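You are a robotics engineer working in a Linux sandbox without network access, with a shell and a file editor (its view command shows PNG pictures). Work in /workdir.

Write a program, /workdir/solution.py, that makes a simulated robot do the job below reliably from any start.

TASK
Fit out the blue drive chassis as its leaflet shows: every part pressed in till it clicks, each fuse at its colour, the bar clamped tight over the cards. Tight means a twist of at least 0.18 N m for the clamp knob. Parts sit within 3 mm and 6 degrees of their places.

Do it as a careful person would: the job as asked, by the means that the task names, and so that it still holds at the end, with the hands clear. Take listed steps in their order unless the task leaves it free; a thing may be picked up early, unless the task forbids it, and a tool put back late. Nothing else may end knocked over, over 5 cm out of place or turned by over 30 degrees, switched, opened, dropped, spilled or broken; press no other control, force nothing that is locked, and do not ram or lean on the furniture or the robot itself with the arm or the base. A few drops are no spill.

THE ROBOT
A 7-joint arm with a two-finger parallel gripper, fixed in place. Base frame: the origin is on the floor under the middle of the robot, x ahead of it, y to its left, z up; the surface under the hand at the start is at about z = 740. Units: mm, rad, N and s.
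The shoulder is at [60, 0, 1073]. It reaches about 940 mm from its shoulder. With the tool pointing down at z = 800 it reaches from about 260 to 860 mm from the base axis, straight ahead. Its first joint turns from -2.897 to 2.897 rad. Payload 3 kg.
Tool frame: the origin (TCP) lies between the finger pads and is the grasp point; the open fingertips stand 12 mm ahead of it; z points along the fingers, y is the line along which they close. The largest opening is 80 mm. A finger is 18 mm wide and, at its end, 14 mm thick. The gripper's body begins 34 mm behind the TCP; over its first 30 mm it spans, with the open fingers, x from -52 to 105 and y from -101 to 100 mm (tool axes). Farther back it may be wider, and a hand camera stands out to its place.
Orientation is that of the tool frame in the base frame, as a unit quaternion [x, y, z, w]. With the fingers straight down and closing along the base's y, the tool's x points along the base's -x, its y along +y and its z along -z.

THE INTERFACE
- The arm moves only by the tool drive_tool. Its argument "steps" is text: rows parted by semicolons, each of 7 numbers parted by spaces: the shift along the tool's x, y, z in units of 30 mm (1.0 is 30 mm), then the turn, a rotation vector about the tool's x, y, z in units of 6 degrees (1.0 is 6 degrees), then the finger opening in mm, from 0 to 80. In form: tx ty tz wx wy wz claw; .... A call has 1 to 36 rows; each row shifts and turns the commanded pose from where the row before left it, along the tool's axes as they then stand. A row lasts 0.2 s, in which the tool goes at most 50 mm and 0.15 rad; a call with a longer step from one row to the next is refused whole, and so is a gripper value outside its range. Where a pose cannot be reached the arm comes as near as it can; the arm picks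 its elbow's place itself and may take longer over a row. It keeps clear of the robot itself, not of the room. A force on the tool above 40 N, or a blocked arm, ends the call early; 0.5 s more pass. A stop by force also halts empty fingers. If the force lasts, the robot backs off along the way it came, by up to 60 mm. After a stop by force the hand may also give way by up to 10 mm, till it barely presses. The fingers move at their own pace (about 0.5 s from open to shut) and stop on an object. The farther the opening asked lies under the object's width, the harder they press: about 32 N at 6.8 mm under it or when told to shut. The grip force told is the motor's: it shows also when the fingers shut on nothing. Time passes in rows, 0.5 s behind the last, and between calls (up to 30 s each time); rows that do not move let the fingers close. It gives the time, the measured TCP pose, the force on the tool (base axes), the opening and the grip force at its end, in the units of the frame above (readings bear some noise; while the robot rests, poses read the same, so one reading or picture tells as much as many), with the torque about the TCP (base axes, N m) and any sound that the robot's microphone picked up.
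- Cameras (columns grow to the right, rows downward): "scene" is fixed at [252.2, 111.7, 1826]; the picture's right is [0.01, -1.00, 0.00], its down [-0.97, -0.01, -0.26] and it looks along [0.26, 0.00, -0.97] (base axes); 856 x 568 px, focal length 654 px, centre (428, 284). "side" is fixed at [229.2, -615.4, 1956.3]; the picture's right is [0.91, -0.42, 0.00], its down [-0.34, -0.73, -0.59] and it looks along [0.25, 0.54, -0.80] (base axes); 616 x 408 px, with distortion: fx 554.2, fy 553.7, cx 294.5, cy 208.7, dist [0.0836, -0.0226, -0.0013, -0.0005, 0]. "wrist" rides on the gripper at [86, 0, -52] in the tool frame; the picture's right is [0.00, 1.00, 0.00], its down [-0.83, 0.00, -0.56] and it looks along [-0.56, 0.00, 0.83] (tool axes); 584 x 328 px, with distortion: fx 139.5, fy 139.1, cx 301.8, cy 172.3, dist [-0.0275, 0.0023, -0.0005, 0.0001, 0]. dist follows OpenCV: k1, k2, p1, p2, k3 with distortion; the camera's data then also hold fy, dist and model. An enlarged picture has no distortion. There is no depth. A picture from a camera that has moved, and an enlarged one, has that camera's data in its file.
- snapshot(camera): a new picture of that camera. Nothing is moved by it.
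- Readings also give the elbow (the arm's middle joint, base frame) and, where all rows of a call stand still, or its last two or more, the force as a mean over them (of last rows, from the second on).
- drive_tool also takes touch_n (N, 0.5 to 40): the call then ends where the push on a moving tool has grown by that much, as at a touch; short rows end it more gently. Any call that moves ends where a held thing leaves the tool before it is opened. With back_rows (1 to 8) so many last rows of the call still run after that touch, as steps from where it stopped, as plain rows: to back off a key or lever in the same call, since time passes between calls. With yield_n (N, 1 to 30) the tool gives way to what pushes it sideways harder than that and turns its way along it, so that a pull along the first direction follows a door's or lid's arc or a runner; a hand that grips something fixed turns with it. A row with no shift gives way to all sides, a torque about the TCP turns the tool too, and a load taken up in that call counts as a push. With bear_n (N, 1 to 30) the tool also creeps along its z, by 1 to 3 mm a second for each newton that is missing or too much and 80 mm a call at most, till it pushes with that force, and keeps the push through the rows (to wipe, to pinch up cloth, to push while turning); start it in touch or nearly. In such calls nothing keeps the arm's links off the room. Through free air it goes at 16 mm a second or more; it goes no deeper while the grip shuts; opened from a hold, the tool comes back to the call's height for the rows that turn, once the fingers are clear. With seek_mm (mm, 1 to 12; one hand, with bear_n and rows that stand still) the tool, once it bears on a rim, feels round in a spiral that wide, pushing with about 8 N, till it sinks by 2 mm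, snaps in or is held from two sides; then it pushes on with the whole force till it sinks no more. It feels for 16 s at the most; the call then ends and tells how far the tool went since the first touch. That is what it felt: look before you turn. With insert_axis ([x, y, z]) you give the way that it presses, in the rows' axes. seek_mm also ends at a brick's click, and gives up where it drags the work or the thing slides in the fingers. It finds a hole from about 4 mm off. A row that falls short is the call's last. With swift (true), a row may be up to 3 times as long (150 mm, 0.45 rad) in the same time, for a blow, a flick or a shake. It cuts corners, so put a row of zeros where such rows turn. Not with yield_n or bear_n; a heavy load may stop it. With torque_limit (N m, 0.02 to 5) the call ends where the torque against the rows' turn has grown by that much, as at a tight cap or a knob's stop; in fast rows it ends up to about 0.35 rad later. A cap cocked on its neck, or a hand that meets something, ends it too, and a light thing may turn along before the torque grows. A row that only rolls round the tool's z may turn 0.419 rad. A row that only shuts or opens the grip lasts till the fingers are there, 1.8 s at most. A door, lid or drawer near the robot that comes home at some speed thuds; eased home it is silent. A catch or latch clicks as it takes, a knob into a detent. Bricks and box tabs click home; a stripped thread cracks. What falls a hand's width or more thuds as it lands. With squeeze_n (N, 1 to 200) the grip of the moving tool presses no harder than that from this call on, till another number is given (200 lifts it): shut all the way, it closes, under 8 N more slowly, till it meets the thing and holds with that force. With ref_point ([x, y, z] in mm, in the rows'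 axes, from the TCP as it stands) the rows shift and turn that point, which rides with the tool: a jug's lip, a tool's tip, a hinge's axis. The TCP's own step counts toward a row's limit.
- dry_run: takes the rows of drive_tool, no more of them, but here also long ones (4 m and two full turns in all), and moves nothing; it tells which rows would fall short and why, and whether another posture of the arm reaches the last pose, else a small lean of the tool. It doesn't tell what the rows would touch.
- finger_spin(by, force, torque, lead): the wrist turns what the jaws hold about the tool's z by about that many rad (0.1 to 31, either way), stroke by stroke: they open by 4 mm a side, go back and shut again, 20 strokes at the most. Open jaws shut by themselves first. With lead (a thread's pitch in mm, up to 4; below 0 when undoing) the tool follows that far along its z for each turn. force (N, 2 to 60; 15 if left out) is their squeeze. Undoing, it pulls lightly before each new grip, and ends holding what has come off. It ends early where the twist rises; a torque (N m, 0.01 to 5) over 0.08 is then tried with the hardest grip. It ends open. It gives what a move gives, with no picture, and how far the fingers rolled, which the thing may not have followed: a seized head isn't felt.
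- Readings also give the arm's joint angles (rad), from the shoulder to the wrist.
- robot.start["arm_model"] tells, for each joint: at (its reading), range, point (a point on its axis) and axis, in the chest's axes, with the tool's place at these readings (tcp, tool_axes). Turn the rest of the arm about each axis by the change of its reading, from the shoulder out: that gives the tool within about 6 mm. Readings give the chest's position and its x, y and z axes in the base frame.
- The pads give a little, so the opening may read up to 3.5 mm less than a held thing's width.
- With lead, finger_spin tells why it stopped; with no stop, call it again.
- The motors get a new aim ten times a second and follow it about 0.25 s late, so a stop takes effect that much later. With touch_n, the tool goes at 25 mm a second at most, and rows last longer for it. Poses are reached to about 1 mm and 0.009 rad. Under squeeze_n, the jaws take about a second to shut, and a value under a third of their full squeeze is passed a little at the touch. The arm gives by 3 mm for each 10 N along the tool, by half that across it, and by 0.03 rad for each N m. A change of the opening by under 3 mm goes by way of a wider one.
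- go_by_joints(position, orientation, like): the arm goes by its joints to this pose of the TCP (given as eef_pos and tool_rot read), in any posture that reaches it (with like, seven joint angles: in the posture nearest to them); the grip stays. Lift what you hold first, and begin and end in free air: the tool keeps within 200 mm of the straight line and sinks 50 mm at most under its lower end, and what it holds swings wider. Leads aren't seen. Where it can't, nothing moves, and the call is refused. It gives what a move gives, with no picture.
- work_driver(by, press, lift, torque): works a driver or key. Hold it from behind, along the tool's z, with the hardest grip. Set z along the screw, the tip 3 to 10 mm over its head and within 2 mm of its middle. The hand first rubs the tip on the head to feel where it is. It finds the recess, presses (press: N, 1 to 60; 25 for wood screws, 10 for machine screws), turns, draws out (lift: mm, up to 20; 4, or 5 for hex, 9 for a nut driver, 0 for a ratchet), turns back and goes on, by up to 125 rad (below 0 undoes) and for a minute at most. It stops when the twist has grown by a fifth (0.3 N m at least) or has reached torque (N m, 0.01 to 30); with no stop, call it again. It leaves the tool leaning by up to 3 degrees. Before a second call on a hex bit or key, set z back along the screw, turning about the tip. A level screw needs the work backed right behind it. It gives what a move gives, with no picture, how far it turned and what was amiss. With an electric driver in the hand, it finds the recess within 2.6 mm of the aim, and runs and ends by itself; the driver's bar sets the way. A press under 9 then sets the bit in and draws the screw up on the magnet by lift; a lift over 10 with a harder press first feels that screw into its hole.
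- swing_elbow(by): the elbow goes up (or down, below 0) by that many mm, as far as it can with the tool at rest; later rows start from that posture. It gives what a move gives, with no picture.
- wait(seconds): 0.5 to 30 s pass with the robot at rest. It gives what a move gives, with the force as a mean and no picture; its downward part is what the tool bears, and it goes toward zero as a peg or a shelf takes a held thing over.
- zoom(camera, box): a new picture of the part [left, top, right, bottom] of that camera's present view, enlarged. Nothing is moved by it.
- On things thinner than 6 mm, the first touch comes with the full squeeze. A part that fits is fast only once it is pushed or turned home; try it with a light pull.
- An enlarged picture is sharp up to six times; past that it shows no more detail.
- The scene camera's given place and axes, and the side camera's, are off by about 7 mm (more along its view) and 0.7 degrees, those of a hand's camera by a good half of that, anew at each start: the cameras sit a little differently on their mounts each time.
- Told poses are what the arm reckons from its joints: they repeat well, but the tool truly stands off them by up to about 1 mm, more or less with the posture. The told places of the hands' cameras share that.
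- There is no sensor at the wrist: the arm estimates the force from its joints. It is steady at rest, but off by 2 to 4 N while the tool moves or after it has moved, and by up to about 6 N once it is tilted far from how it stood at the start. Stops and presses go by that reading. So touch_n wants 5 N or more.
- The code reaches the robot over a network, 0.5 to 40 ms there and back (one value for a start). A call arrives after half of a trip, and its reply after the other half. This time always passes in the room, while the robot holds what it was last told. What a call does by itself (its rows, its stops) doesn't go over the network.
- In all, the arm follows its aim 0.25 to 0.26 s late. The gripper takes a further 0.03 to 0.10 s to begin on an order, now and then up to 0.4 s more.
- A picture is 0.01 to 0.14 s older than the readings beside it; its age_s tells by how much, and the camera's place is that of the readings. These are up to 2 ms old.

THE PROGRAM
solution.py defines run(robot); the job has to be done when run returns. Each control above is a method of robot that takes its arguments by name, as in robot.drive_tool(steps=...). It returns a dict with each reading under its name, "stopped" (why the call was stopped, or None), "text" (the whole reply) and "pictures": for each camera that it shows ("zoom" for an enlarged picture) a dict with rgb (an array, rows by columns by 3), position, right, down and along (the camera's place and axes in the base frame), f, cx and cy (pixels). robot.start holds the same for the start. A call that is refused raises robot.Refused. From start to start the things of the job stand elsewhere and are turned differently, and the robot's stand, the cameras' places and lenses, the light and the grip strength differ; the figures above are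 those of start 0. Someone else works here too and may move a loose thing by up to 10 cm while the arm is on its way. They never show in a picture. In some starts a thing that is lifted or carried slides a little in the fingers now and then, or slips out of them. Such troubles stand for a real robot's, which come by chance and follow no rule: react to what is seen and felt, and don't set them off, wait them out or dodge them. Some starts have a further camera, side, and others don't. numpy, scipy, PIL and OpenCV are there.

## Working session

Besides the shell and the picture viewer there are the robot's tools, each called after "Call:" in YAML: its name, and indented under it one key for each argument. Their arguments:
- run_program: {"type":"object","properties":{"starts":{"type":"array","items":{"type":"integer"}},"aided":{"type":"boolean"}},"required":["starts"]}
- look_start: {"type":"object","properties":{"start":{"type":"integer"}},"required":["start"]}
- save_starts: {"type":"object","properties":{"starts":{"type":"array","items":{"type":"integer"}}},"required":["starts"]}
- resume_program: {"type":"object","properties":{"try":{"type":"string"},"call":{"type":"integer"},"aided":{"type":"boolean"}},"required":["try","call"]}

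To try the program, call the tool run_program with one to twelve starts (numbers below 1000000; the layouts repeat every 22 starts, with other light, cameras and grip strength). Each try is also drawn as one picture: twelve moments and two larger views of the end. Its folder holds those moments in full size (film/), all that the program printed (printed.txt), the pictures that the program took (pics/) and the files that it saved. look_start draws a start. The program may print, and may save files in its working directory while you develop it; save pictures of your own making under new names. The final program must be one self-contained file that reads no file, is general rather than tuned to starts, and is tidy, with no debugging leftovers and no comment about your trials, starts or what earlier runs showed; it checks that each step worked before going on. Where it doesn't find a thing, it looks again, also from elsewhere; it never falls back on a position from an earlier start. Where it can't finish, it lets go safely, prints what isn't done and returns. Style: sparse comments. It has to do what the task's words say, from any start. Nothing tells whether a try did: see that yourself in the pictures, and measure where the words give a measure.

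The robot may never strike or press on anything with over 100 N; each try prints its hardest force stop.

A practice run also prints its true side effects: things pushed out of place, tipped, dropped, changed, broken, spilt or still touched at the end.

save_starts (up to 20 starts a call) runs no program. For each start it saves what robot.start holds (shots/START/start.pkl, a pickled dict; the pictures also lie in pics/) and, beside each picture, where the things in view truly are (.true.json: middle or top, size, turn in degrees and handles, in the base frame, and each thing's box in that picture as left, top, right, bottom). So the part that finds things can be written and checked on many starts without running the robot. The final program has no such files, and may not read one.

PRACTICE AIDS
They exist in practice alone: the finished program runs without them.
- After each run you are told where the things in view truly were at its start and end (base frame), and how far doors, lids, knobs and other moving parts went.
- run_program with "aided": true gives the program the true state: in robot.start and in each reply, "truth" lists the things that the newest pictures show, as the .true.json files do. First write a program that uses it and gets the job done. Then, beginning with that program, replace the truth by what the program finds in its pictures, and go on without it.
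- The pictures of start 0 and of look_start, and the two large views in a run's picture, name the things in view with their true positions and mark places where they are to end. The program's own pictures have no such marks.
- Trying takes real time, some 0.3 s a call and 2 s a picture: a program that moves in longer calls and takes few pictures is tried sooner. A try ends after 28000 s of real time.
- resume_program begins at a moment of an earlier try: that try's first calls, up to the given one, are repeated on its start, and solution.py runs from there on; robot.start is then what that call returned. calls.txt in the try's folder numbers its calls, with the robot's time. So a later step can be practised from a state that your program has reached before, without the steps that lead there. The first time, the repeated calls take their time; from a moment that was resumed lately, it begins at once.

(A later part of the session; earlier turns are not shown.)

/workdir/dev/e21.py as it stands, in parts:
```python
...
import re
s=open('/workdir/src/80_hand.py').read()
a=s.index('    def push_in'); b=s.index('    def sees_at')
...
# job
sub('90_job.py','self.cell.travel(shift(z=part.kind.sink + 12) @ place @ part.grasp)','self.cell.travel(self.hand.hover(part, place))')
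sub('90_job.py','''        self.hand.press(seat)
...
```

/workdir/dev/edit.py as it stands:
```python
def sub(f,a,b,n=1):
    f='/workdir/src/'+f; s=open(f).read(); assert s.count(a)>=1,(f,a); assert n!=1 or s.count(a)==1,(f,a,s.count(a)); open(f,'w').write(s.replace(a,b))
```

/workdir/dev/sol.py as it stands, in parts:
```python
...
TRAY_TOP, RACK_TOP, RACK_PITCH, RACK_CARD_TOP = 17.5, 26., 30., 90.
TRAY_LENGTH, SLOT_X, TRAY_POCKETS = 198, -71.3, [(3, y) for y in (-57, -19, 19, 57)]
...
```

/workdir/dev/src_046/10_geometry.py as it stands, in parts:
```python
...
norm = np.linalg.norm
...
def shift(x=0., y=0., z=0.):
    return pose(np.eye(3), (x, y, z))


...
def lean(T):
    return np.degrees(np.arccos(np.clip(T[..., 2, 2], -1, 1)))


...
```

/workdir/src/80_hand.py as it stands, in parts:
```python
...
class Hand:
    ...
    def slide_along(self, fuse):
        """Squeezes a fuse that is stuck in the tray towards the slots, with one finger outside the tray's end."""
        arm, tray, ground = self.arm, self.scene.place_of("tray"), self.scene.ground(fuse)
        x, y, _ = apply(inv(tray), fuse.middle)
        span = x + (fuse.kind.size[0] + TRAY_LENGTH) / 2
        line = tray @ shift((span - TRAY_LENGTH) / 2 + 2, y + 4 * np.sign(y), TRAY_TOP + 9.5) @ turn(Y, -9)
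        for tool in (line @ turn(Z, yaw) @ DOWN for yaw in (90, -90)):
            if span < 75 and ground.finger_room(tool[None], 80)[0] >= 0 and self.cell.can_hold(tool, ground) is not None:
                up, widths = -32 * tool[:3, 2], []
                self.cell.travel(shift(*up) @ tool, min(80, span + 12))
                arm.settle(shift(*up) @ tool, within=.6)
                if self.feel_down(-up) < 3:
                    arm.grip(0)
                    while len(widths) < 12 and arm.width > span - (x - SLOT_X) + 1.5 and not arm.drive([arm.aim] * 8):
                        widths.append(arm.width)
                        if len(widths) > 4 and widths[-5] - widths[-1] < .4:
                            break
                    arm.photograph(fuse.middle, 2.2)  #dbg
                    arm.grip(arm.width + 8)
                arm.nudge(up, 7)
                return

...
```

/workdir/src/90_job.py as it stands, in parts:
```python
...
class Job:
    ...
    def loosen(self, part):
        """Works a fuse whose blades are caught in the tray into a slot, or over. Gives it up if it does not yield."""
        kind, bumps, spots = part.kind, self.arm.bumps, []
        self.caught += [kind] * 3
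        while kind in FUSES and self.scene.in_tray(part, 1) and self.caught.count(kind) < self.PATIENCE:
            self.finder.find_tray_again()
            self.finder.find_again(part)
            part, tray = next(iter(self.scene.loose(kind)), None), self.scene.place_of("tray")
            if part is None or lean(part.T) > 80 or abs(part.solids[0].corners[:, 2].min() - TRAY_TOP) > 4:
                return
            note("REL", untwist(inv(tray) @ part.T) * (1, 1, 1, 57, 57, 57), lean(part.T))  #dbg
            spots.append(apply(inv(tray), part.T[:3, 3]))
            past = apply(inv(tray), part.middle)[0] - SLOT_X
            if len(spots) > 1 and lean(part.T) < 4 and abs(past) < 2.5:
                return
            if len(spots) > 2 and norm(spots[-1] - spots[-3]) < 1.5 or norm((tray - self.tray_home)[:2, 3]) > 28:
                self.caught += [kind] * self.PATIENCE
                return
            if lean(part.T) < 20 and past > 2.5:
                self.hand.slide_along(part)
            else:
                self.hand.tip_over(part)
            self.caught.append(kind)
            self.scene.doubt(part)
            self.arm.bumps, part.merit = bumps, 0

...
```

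```bash
cd /workdir; grep -m1 -A22 "REL" runs/050_start73/log.txt | cut -c1-135
```

```text
# REL [-42.22 -45.78  39.79  -0.88   0.31 171.85] 0.64
608.8 [ -92.64 -314.55   58.75] tilt [ 0.11 -9.05] yaw 89.9 err [-0.32 -0.37 -0.24] F [-0.5, 0.3, 0.0] Tz -0.03 w 79.9 0.0 q [-0.351, 0
610.7 [ -87.41 -314.82   27.05] tilt [ 0.13 -9.05] yaw 90.1 err [ 0.   -0.48 -0.25] F [-0.7, -1.6, 0.1] Tz 0.08 w 79.9 0.0 q [-0.363, 0
616.4 [ -88.01 -314.91   28.05] tilt [ 0.02 -8.  ] yaw 89.7 err [-0.6  -0.58  0.75] F [-6.8, 1.5, 14.7] Tz 0.23 w 71.6 37.9 q [-0.349, 
618.6 [ -87.51 -314.91   28.45] tilt [ 0.18 -8.32] yaw 89.7 err [-0.1  -0.58  1.15] F [3.4, -3.4, 4.5] Tz -0.43 w 70.5 38.0 q [-0.353, 
620.7 [ -87.41 -315.91   28.66] tilt [ 0.18 -8.16] yaw 89.7 err [ 0.   -1.58  1.36] F [6.2, -5.0, 2.8] Tz -0.76 w 69.7 38.9 q [-0.351, 
622.8 [ -87.51 -316.31   28.46] tilt [ 0.02 -8.32] yaw 89.7 err [-0.09 -1.98  1.16] F [0.5, -4.0, 8.9] Tz 0.1 w 69.1 37.3 q [-0.354, 0.
625.0 [ -88.01 -316.81   28.36] tilt [ 0.09 -7.91] yaw 89.5 err [-0.59 -2.48  1.06] F [1.4, -5.7, 2.0] Tz -0.39 w 68.3 37.6 q [-0.349, 
627.1 [ -87.71 -316.91   28.86] tilt [ 0.01 -8.32] yaw 89.7 err [-0.29 -2.58  1.56] F [4.7, -7.8, 4.1] Tz -0.43 w 67.5 37.9 q [-0.356, 
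629.2 [ -87.61 -316.61   28.76] tilt [ 0.1  -8.24] yaw 89.7 err [-0.19 -2.28  1.46] F [2.1, -8.3, 2.1] Tz -0.58 w 66.7 39.4 q [-0.353, 
631.3 [ -87.61 -316.51   28.56] tilt [ 0.   -7.99] yaw 89.5 err [-0.19 -2.18  1.26] F [1.6, -6.7, 10.1] Tz -0.85 w 66.2 37.8 q [-0.349,
633.5 [ -87.71 -316.71   28.76] tilt [ 0.07 -8.24] yaw 89.3 err [-0.29 -2.38  1.46] F [-2.8, -6.5, 11.0] Tz 0.1 w 65.9 37.5 q [-0.353, 
635.6 [ -87.51 -316.71   28.86] tilt [ 0.   -8.32] yaw 89.5 err [-0.09 -2.38  1.56] F [3.4, -9.0, 3.0] Tz -0.28 w 64.8 37.7 q [-0.351, 
637.7 [ -87.31 -317.01   28.76] tilt [ 0.07 -8.24] yaw 89.3 err [ 0.11 -2.68  1.46] F [-3.3, -7.3, 9.6] Tz 0.0 w 64.3 38.7 q [-0.351, 0
639.8 [ -87.61 -317.11   28.66] tilt [-0.02 -8.16] yaw 89.2 err [-0.19 -2.78  1.36] F [2.3, -5.0, 9.6] Tz -0.51 w 63.7 38.4 q [-0.351, 
642.0 [ -87.51 -317.01   29.06] tilt [-0.01 -8.32] yaw 89.3 err [-0.09 -2.68  1.76] F [2.1, -8.5, 2.6] Tz -0.17 w 62.9 38.2 q [-0.354, 
644.4 [ -87.81 -317.41   28.66] tilt [ 0.02 -7.75] yaw 88.5 err [-0.39 -3.08  1.36] F [-0.5, -1.8, -0.2] Tz -0.07 w 71.0 0.1 q [-0.346,
645.9 [ -92.84 -314.55   58.05] tilt [ 0.19 -8.81] yaw 89.9 err [-0.41 -0.24 -0.86] F [-1.5, -0.3, -0.2] Tz -0.1 w 71.0 0.1 q [-0.36, 0
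648.2 [ -15.08 -179.05  287.11] tilt [-0.13  0.28] yaw 89.9 err [-0.2  -0.13  0.07] F [-1.4, 0.1, 1.9] Tz -0.01 w 79.9 0.0 q [-0.086, 0
650.2 [-116.76 -337.19  233.08] tilt [-0.13  0.11] yaw 90.1 err [ 0.44  0.83 -0.22] F [-0.9, -0.2, 0.6] Tz -0.03 w 79.9 0.0 q [-0.284, 
652.2 [  66.55 -337.98  232.84] tilt [-0.05  0.2 ] yaw 90.1 err [ 0.04  0.04 -0.46] F [-0.4, -0.1, 0.4] Tz 0.02 w 79.9 0.1 q [-0.258, 0
# tray [   6.71 -250.82    0.3     0.06    0.07    5.86] 0.84
654.9 [ -59.96 -224.58  206.98] tilt [-0.13  0.11] yaw 90.1 err [0.6  0.   0.45] F [-1.5, 0.0, 1.3] Tz 0.02 w 79.9 0.0 q [-0.115, 0.323
```

```bash
cd /workdir && python3 - <<'EOF'
import sys; sys.path.insert(0,'dev')
from edit import sub
sub('80_hand.py', "shift((span - TRAY_LENGTH) / 2 + 2, y + 4 * np.sign(y), TRAY_TOP + 9.5)", "shift((span - TRAY_LENGTH) / 2, y + 1.2 * np.sign(y), TRAY_TOP + 9.5)")
sub('90_job.py', '''            if len(spots) > 2 and norm(spots[-1] - spots[-3]) < 1.5 or norm((tray - self.tray_home)[:2, 3]) > 28:
                self.caught += [kind] * self.PATIENCE
                return
            if lean(part.T) < 20 and past > 2.5:
''', '''            idle = sum(norm(spot - spots[-1]) < 1.8 for spot in spots[:-1])
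            if idle > 1 or norm((tray - self.tray_home)[:2, 3]) > 42:
                self.caught += [kind] * self.PATIENCE
                return
            if lean(part.T) < 20 and past > 2.5 and not idle:
''')
EOF
./build.sh; cat src/10_geometry.py src/30_vision.py
```

```text
2602 solution.py
"""Fits out the drive chassis: cards, fuses, relays, terminal blocks, bar and knobs.

Lengths are in mm. Poses are 4x4 matrices in the chassis frame (origin on the table under
its middle, x to its back, y to its left). A part's origin is the middle of its top face.
"""
from contextlib import suppress
from dataclasses import dataclass
from functools import cached_property, lru_cache, partial
from itertools import islice, product, takewhile

import cv2
import numpy as np
from scipy import ndimage
from scipy.spatial.transform import Rotation
import pickle, time, traceback, resource  #dbg

X, Y, Z = np.eye(3)
inv = np.linalg.inv
norm = np.linalg.norm
np.set_printoptions(precision=2, suppress=True, linewidth=170)  #dbg
LOG, SHOTS, INHAND = [], [], []  #dbg
def note(*a): LOG.append('# ' + ' '.join(str(round(x, 2) if isinstance(x, (float, np.floating)) else x) for x in a))  #dbg


class Trouble(Exception):
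    """A step did not work out."""


# ---------------------------------------------------------------- geometry

def pose(R, p):
    R = np.asarray(R, float)
    T = np.zeros(R.shape[:-2] + (4, 4))
    T[..., :3, :3], T[..., :3, 3], T[..., 3, 3] = R, p, 1
    return T


def shift(x=0., y=0., z=0.):
    return pose(np.eye(3), (x, y, z))


def twist(v):
    v = np.asarray(v, float)
    return pose(Rotation.from_rotvec(v[..., 3:]).as_matrix(), v[..., :3])


def untwist(T):
    return np.r_[T[:3, 3], Rotation.from_matrix(T[:3, :3]).as_rotvec()]


def turn(axis, degrees):
    return twist(np.r_[0, 0, 0, axis * np.radians(degrees)])


def apply(T, points):
    points = np.asarray(points, float)
    moved = points @ np.swapaxes(T[..., :3, :3], -1, -2)
    return moved + (T[..., :3, 3] if points.ndim == 1 else T[..., None, :3, 3])


def unit(v):
    return v / (norm(v, axis=-1, keepdims=True) + 1e-12)


def swing(a, b):
    """The shortest rotation vector from direction a to direction b."""
    axis = np.cross(a, b)
    return unit(axis) * np.arctan2(norm(axis), a @ b)


def spin(rotvec):
    return twist(np.r_[0, 0, 0, rotvec])


def wrap(angle):
    return (angle + np.pi) % (2 * np.pi) - np.pi


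def heading(v):
    return np.degrees(np.arctan2(v[1], v[0]))


def lean(T):
    return np.degrees(np.arccos(np.clip(T[..., 2, 2], -1, 1)))


def ring(x, y, radius, count, phase=0.):
    angles = phase + np.arange(count) * 2 * np.pi / count
    return np.column_stack([x + radius * np.cos(angles), y + radius * np.sin(angles)])


def oblong(x, y, dx, dy):
    return np.array([(-1, -1), (1, -1), (1, 1), (-1, 1)]) * (dx / 2, dy / 2) + (x, y)


DOWN = turn(Y, 180)


@dataclass
class Solid:
    """A convex prism: normals @ p <= offsets. The corners are two rings, low then high."""
    normals: np.ndarray
    offsets: np.ndarray
    corners: np.ndarray

    def placed(self, T):
        normals = self.normals @ T[:3, :3].T
        return Solid(normals, self.offsets + normals @ T[:3, 3], apply(T, self.corners))

    def outside(self, points):
        return (points @ self.normals.T - self.offsets).max(-1)

    def skin(self, step):
        """Points all over the surface, edges included."""
        low, high = np.split(self.corners, 2)
        n = len(low)
        quads = [(low[i], low[i - 1], high[i], high[i - 1]) for i in range(n)]
        quads += [(r[i], r[i + 1], r[-i - 1], r[-i - 2]) for r in (low, high) for i in range((n - 1) // 2)]
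        points = []
        for a, b, c, d in quads:
            s = np.linspace(0, 1, int(max(norm(b - a), norm(d - c)) / step) + 2)[:, None, None]
            t = np.linspace(0, 1, int(max(norm(c - a), norm(d - b)) / step) + 2)[None, :, None]
            points.append(((a + s * (b - a)) * (1 - t) + (c + s * (d - c)) * t).reshape(-1, 3))
        return np.unique(np.concatenate(points).round(1), axis=0)


def first_hit(solids, eye, rays, shrink=0.):
    """For each ray, the multiple of its length at which it first enters a solid."""
    reach = np.full(len(rays), np.inf)
    directions = unit(rays)
    for solid in solids:
        middle = solid.corners.mean(0)
        radius, distance = norm(solid.corners - middle, axis=1).max(), norm(middle - eye)
        bound = np.sqrt(distance ** 2 - radius ** 2) if distance > radius else -np.inf
        near = np.flatnonzero(directions @ (middle - eye) >= bound)
        if len(near):
            rate = solid.normals @ rays[near].T + 1e-12
            t = (solid.offsets - shrink - solid.normals @ eye)[:, None] / rate
            enter, leave = np.where(rate < 0, t, 0).max(0), np.where(rate > 0, t, np.inf).min(0)
            reach[near] = np.minimum(reach[near], np.where(enter < leave, enter, np.inf))
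    return reach


class Shape:
    """Convex solids together with the edges and marks that a camera sees of them."""

    def __init__(self, step=1.5):
        self.solids, self.lines, self.step = [], [], step

    def prism(self, outline, low, high, axis=2, edges="top side bottom", bevel=0., solid=True):
        outline = np.array(outline, float)
        order = np.argsort([(axis + 1) % 3, (axis + 2) % 3, axis])

        def lift(flat, level):
            return np.column_stack([flat, np.full(len(flat), level)])[:, order]

        out = unit((np.roll(outline, -1, 0) - outline)[:, ::-1] * (1, -1))
        out *= np.sign(((outline - outline.mean(0)) * out).sum(1))[:, None]
        sides, up = lift(out, 0), np.eye(3)[axis]
        lower, upper = lift(outline, low), lift(outline, high)
        if solid:
            offsets = np.r_[(sides * lower).sum(1), high, -low]
            self.solids.append(Solid(np.vstack([sides, up, -up]), offsets, np.vstack([lower, upper])))
        for i, side in enumerate(sides):
            j = (i + 1) % len(sides)
            choice = {"top": (upper[i], upper[j], side, up, bevel),
                      "bottom": (lower[i], lower[j], side, -up, bevel),
                      "side": (lower[i], upper[i], sides[i - 1], side, bevel),
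                      "foot": (lower[i], lower[j], side, side, 0)}
            self.lines += [choice[name] for name in edges.split()]

    def box(self, x, y, dx, dy, low, high, **options):
        self.prism(oblong(x, y, dx, dy), low, high, **options)

    def mark(self, points, normal, closed=True):
        points = np.array(points, float)
        for i in range(0 if closed else 1, len(points)):
            self.lines.append((points[i - 1], points[i], normal, normal, 0))

    def print_on_top(self, outline, level):
        self.mark([(x, y, level) for x, y in outline], Z)

    def placed(self, T):
        return [solid.placed(T) for solid in self.solids]

    @cached_property
    def corners(self):
        return np.concatenate([solid.corners for solid in self.solids])

    @cached_property
    def samples(self):
        rows = []
        for a, b, first, second, bevel in self.lines:
            length = norm(b - a)
            count, spare = max(1, round((length - 1.5) / self.step)), min(.75 / length, .3)
            for t in spare + (1 - 2 * spare) * (np.arange(count) + .5) / count:
                rows.append((a + t * (b - a), (b - a) / length, first, second, [bevel]))
        return [np.array(column, float) for column in zip(*rows)]

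    def edges_from(self, eye):
        """Points on the edges that face the eye, and their directions."""
        points, along, first, second, bevel = self.samples
        sight = unit(eye - points)
        a, b = (first * sight).sum(1), (second * sight).sum(1)
        ridge = first + second
        rim = unit(np.cross(along, sight))
        rim *= np.sign((rim * ridge).sum(1))[:, None]
        bulge = np.where((a * b < 0)[:, None], rim, unit(ridge))
        points = points + bevel * (bulge - 2 * ridge / (ridge ** 2).sum(1)[:, None])
        facing = np.maximum(a, b) > .08
        return points[facing], along[facing]


# ---------------------------------------------------------------- pictures

HUES = {"green": (127, 24, .2), "yellow": (47, 9, .45), "orange": (23, 7, .5), "red": (3, 10, .4), "blue": (220, 18, .35)}


class Picture:
    """One picture, with its camera's pose (x right, y down, z along the view)."""

    def __init__(self, data):
        self.rgb = np.ascontiguousarray(data["rgb"])
        self.size = np.array(self.rgb.shape[1::-1])
        self.f = data["f"]
        self.centre = np.array([data["cx"], data["cy"]]) - .5
        self.bend = data["dist"][:2] if data.get("dist") is not None else (0, 0)
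        axes = np.column_stack([data["right"], data["down"], data["along"]])
        self.told = pose(Rotation.from_matrix(axes).as_matrix(), data["position"])
        self.T = self.told
        self.hand, self.masks = [], {}

    @property
    def eye(self):
        return self.T[:3, 3]

    def pixels(self, local):
        flat = local[..., :2] / np.maximum(local[..., 2:], 1e-3)
        if self.bend[0]:
            r2 = np.minimum((flat ** 2).sum(-1, keepdims=True), 9)
            flat = flat * (1 + self.bend[0] * r2 + self.bend[1] * r2 ** 2)
        return flat * self.f + self.centre

    def project(self, points):
        return self.pixels((points - self.eye) @ self.T[:3, :3])

    def rays(self, pixels):
        return np.dstack([(pixels - self.centre) / self.f, np.ones(pixels.shape[:2])]) @ self.T[:3, :3].T

    def inside(self, pixels, border=0):
        return ((pixels >= border) & (pixels <= self.size - 1 - border)).all(-1)

    def scale(self, point):
        """Pixels per mm at the point."""
        return self.f / max((point - self.eye) @ self.T[:3, 2], 1.)

    def shows(self, point, radius):
        return self.inside(self.project(point), radius * self.scale(point))

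    def read(self, image, points):
        return sample(image, self.project(points))

    @cached_property
    def smooth(self):
        return cv2.GaussianBlur(np.sqrt(self.rgb.astype(np.float32) + 8), (0, 0), .9)

    @cached_property
    def tones(self):
        """Hue, saturation and brightness, with the table as the measure of grey."""
        rgb = cv2.GaussianBlur(self.rgb.astype(np.float32) + 1, (0, 0), .7)
        some, cast = rgb[::4, ::4].reshape(-1, 3), np.ones(3)
        for limit in (.3, .15, .08):
            paleness = np.ptp(some / cast, axis=1) / some.max(1) + (some.mean(1) < 50)
            grey = some[paleness <= max(limit, np.percentile(paleness, 3))]
            cast = np.median(grey / grey.mean(1, keepdims=True), 0)
        white = (cast * np.percentile(grey.mean(1), 60)).astype(np.float32)
        return cv2.split(cv2.cvtColor(rgb / white, cv2.COLOR_RGB2HSV))

    def mask(self, *colours):
        """How surely (0 to 1) each pixel has one of the colours."""
        hue, saturation, value = self.tones
        for colour in set(colours) - set(self.masks):
            if colour == "dark":
                sure = np.minimum((.66 - value) / .2, (.3 - saturation) / .1)
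            else:
                middle, width, least = HUES[colour]
                off = abs((hue - middle + 180) % 360 - 180)
                sure = np.minimum(np.minimum(2.5 - 2 * off / width, 2 * saturation / least - 1.3), value / .1 - 1.2)
            self.masks[colour] = np.clip(sure, 0, 1)
        return np.max([self.masks[colour] for colour in colours], 0)

    def edge_profiles(self, pixels, normals, reach):
        """Edge strength across each expected edge, in half pixels from -reach to reach."""
        steps = np.arange(-reach - 1, reach + 1.01, .5)
        line = pixels[:, None] + normals[:, None] * steps[:, None]
        along = normals[:, None, ::-1] * (1, -1)
        tone = sum(sample(self.smooth, line + k * along) for k in (-3, -1.5, 0, 1.5, 3)) / 5
        return steps[1:-1], norm(tone[:, 2:] - tone[:, :-2], axis=2)

    def nearest_edges(self, pixels, normals, reach):
        steps, strength = self.edge_profiles(pixels, normals, reach)
        inner = strength[:, 1:-1]
        peaks = (inner >= strength[:, 2:]) & (inner > strength[:, :-2])
        merit = np.sqrt(inner) * peaks * np.exp(-.5 * (steps[1:-1] / (.7 * reach)) ** 2)
        i, j = np.arange(len(pixels)), merit.argmax(1) + 1
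        a, b, c = strength[i, j - 1], strength[i, j], strength[i, j + 1]
        found = merit.max(1) > 0
        offset = steps[j] + found * .25 * (a - c) / np.minimum(a - 2 * b + c, -1e-6)
        return offset, b * found


def sample(image, pixels):
    pixels = np.asarray(pixels, np.float32)
    table = pixels.reshape(-1, pixels.shape[-2], 2)
    values = cv2.remap(image, table, None, cv2.INTER_LINEAR, borderMode=cv2.BORDER_REPLICATE)
    return values.reshape(pixels.shape[:-1] + image.shape[2:])


def grid(x0, x1, y0, y1, step, level=0.):
    xs, ys = np.meshgrid(np.arange(x0, x1, step), np.arange(y0, y1, step), indexing="ij")
    return np.stack([xs, ys, np.full(xs.shape, level)], -1).astype(np.float32)


def visible_edges(shape, T, picture, others=()):
    """The shape's edge points in view, with their pixels and their normals in the picture."""
    camera = inv(T) @ picture.T
    eye = camera[:3, 3]
    points, along = shape.edges_from(eye)
    local = (points - eye) @ camera[:3, :3]
    keep = np.flatnonzero(picture.inside(picture.pixels(local), 4) & (local[:, 2] > 10))
    keep = keep[first_hit(shape.solids, eye, points[keep] - eye, .5) > 1]
    keep = keep[first_hit([*others, *picture.hand], picture.eye, apply(T, points[keep]) - picture.eye) > 1]
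    pixels = picture.pixels(local[keep])
    tangent = unit(picture.pixels(local[keep] + .1 * along[keep] @ camera[:3, :3]) - pixels)
    return points[keep], pixels, tangent[:, ::-1] * (-1, 1)


def edge_equations(shape, T, picture, reach, others=()):
    """How far each edge lies off, and how that changes with the shape's and the camera's pose."""
    points, pixels, normals = visible_edges(shape, T, picture, others)
    if len(points) < 3:
        return np.zeros(0), np.zeros((0, 12))
    camera = inv(T) @ picture.T
    local = (points - camera[:3, 3]) @ camera[:3, :3]
    span = reach * picture.f / np.median(local[:, 2])
    offset, strength = picture.nearest_edges(pixels, normals, max(2, round(span)))
    slope = np.column_stack([normals, -(normals * local[:, :2]).sum(1) / local[:, 2]])
    slope *= picture.f / local[:, 2:]
    own = slope @ camera[:3, :3].T
    rates = np.hstack([own, np.cross(points, own), -slope, -np.cross(local, slope)])
    found, noise = strength > .12, max(.5, span / 4)
    return offset[found] / noise, rates[found] / noise


def robust_step(offsets, rates, drift, spread, tolerance=1.):
    """The change that fits the edges best, given how far from the prior the pose already is."""
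    step, prior = np.zeros(len(drift)), 1 / np.asarray(spread) ** 2
    for scale in np.r_[np.geomspace(tolerance, 1, 4), 1, 1, 1, 1]:
        weight = .1 / (1 + ((offsets - rates @ step) / scale) ** 2) ** 1.5
        normal = rates.T @ (rates * weight[:, None]) + np.diag(prior)
        step = np.linalg.solve(normal, rates.T @ (weight * offsets) - prior * drift)
    return step


def fit(shape, T, pictures, spread, reaches=(2.5, 1.5, 1, .7), others=()):
    """Refines a pose on the edges in the pictures; spread is its doubt in mm and rad, in its own axes.

    Several pictures may each be off by a little. Returns the pose, and the pose as each one shows it.
    """
    first, count = T, len(pictures)
    play, doubt = np.zeros((count, 3)), np.r_[spread, np.full(3 * count, .6 if count > 1 else .01)]
    for reach in reaches:
        offsets, rates = [], []
        for i, picture in enumerate(pictures):
            offset, rate = edge_equations(shape, T @ shift(*play[i]), picture, reach, others)
            offsets.append(offset)
            rates.append(np.hstack([rate[:, :6], np.kron(np.eye(count)[i], rate[:, :3])]))
        drift = np.r_[untwist(inv(first) @ T), play.ravel()]
        step = robust_step(np.concatenate(offsets), np.concatenate(rates), drift, doubt)
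        T, play = T @ twist(step[:6]), play + step[6:].reshape(-1, 3)
    return T, [T @ shift(*own) for own in play]


def support(shape, T, picture, others=(), within=.4):
    """For each edge point in view, how well (0 to 1) the picture bears it out."""
    points, pixels, normals = visible_edges(shape, T, picture, others)
    if len(points) < 3:
        return np.zeros(0)
    slack = max(.8, within * picture.scale(apply(T, points.mean(0))))
    offset, strength = picture.nearest_edges(pixels, normals, round(2.5 * slack))
    return np.exp(-.5 * (offset / slack) ** 2) * np.clip(strength / .2 - .4, 0, 1)


def agreement(shape, poses, pictures, others=()):
    marks = np.concatenate([support(shape, T, picture, others) for T, picture in zip(poses, pictures)])
    return marks.sum() / (len(marks) + 15)


def slide_onto(shape, T, picture, reach, others=()):
    """Shifts a pose on the level, by up to reach, to where its edges fit best."""
    points, pixels, normals = visible_edges(shape, T, picture, others)
    if len(points) < 3:
        return T
    points = apply(T, points)
    scale = picture.scale(points.mean(0))
    steps, strength = picture.edge_profiles(pixels, normals, round(1.5 * reach * scale))
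    strength = ndimage.gaussian_filter1d(np.minimum(strength, .8), max(.7 * scale, 1), axis=1)
    rates = np.array([((picture.project(points + axis) - pixels) * normals).sum(1) for axis in (X, Y)])
    moves = grid(-reach, reach + .1, -reach, reach + .1, max(.5, reach / 15)).reshape(-1, 3)
    index = np.clip(((moves[:, :2] @ rates - steps[0]) * 2).round().astype(int), 0, len(steps) - 1)
    return shift(*moves[strength[np.arange(len(points)), index].sum(1).argmax()]) @ T


def best_match(features, template, points, yaws):
    """Slides a template, turned to each yaw, over features that were read at a grid of points."""
    best, step = (-np.inf, None), points[1, 0, 0] - points[0, 0, 0]
    for yaw in yaws:
        patch = template(yaw, step).astype(np.float32)
        half = len(patch) // 2
        padded = cv2.copyMakeBorder(features, half, half, half, half, cv2.BORDER_CONSTANT)
        _, score, _, (j, i) = cv2.minMaxLoc(cv2.matchTemplate(padded, patch, cv2.TM_CCORR))
        if score > best[0]:
            best = (score, shift(*points[i, j]) @ turn(Z, yaw))
    return best


def chassis_template(yaw, step):
    half = step * int(190 / step)
    x, y, _ = np.moveaxis(grid(-half, half + .1, -half, half + .1, step) @ turn(Z, yaw)[:3, :3], -1, 0)
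    rim = np.maximum(abs(x) - 98, abs(y) - 150)
    labels = (abs(x + 22) < 10) & (abs(y - 98) < 40)
    fittings = (abs(x - CAGE_X) < 45) & (abs(y) < 78) | (abs(x - ROW_X) < 17) | labels
    green = 1. * ((rim < -8) & ~fittings) - ((rim > 4) & (rim < 25))
    blue = 1.5 * (abs(rim) < 8) - .3 * (rim < -15)
    return np.dstack([green, blue, 6. * labels]) * step ** 2


def spot_chassis(picture, points, yaws):
    """The chassis by its colours: a blue rim round a green board with warm labels."""
    colours = picture.read(picture.rgb, points) * picture.inside(picture.project(points))[..., None]
    r, g, b = np.moveaxis(colours.astype(np.float32), -1, 0)
    total = r + g + b + 30
    features = [8 * (g - np.maximum(r, b)) / total, 8 * (b - np.maximum(r, g)) / total, 4 * (r - b) / total - .5]
    return best_match(np.clip(np.dstack(features), 0, 1), chassis_template, points, yaws)


def finger_offset(picture, opening):
    """How far to the tool's side the fingers appear, by their mirror symmetry."""
    face = grid(opening / 2 + 3, opening / 2 + 17, -6, 9, .25, 9)[..., (2, 0, 1)]

    def likeness(aside):
        left, right = (picture.read(picture.smooth, apply(picture.tool @ shift(y=aside), face * (1, way, 1)))
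                       for way in (1, -1))
        return (np.diff(left, axis=0) * np.diff(right, axis=0)).sum()

    return max(np.arange(-2.5, 2.5, .05), key=likeness)


def calibrate(pictures, frame, lens, pivot, pinned=False):
    """Fits the chassis frame and the hand camera's mounting error to pictures of the chassis.

    Each picture's pose has to be right within a few mm; all are then set from the result.
    If pinned, the pivot (a point in the camera's frame) keeps its column in the picture.
    """
    first, hub = frame, shift(*pivot)
    spread = np.r_[30, 30, 10, .001, .001, .1, .01 if pinned else 4, 4, 5, .008, .008, .008]
    for reach in (2, 1.5, 1, .7, .7):
        offsets, rates = [], []
        for picture in pictures:
            offset, rate = edge_equations(CHASSIS, np.eye(4), picture, reach)
            reckoned = inv(frame) @ picture.told @ lens
            offsets.append(offset + rate[:, 6:] @ untwist(inv(reckoned) @ picture.T))
            rates.append(np.hstack([rate[:, :9], rate[:, 9:] - np.cross(pivot, rate[:, 6:9])]))
        drift = np.r_[untwist(inv(first) @ frame), untwist(inv(hub) @ lens @ hub)]
        drift[3:5] = swing(frame[2, :3], Z)[:2]
        drift[6] *= not pinned
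        step = robust_step(np.concatenate(offsets), np.concatenate(rates), drift, spread, 20 if reach == 2 else 1)
        frame, lens = frame @ twist(step[:6]), lens @ hub @ twist(step[6:]) @ inv(hub)
        for picture in pictures:
            picture.T = inv(frame) @ picture.told @ lens
    return frame, lens
```

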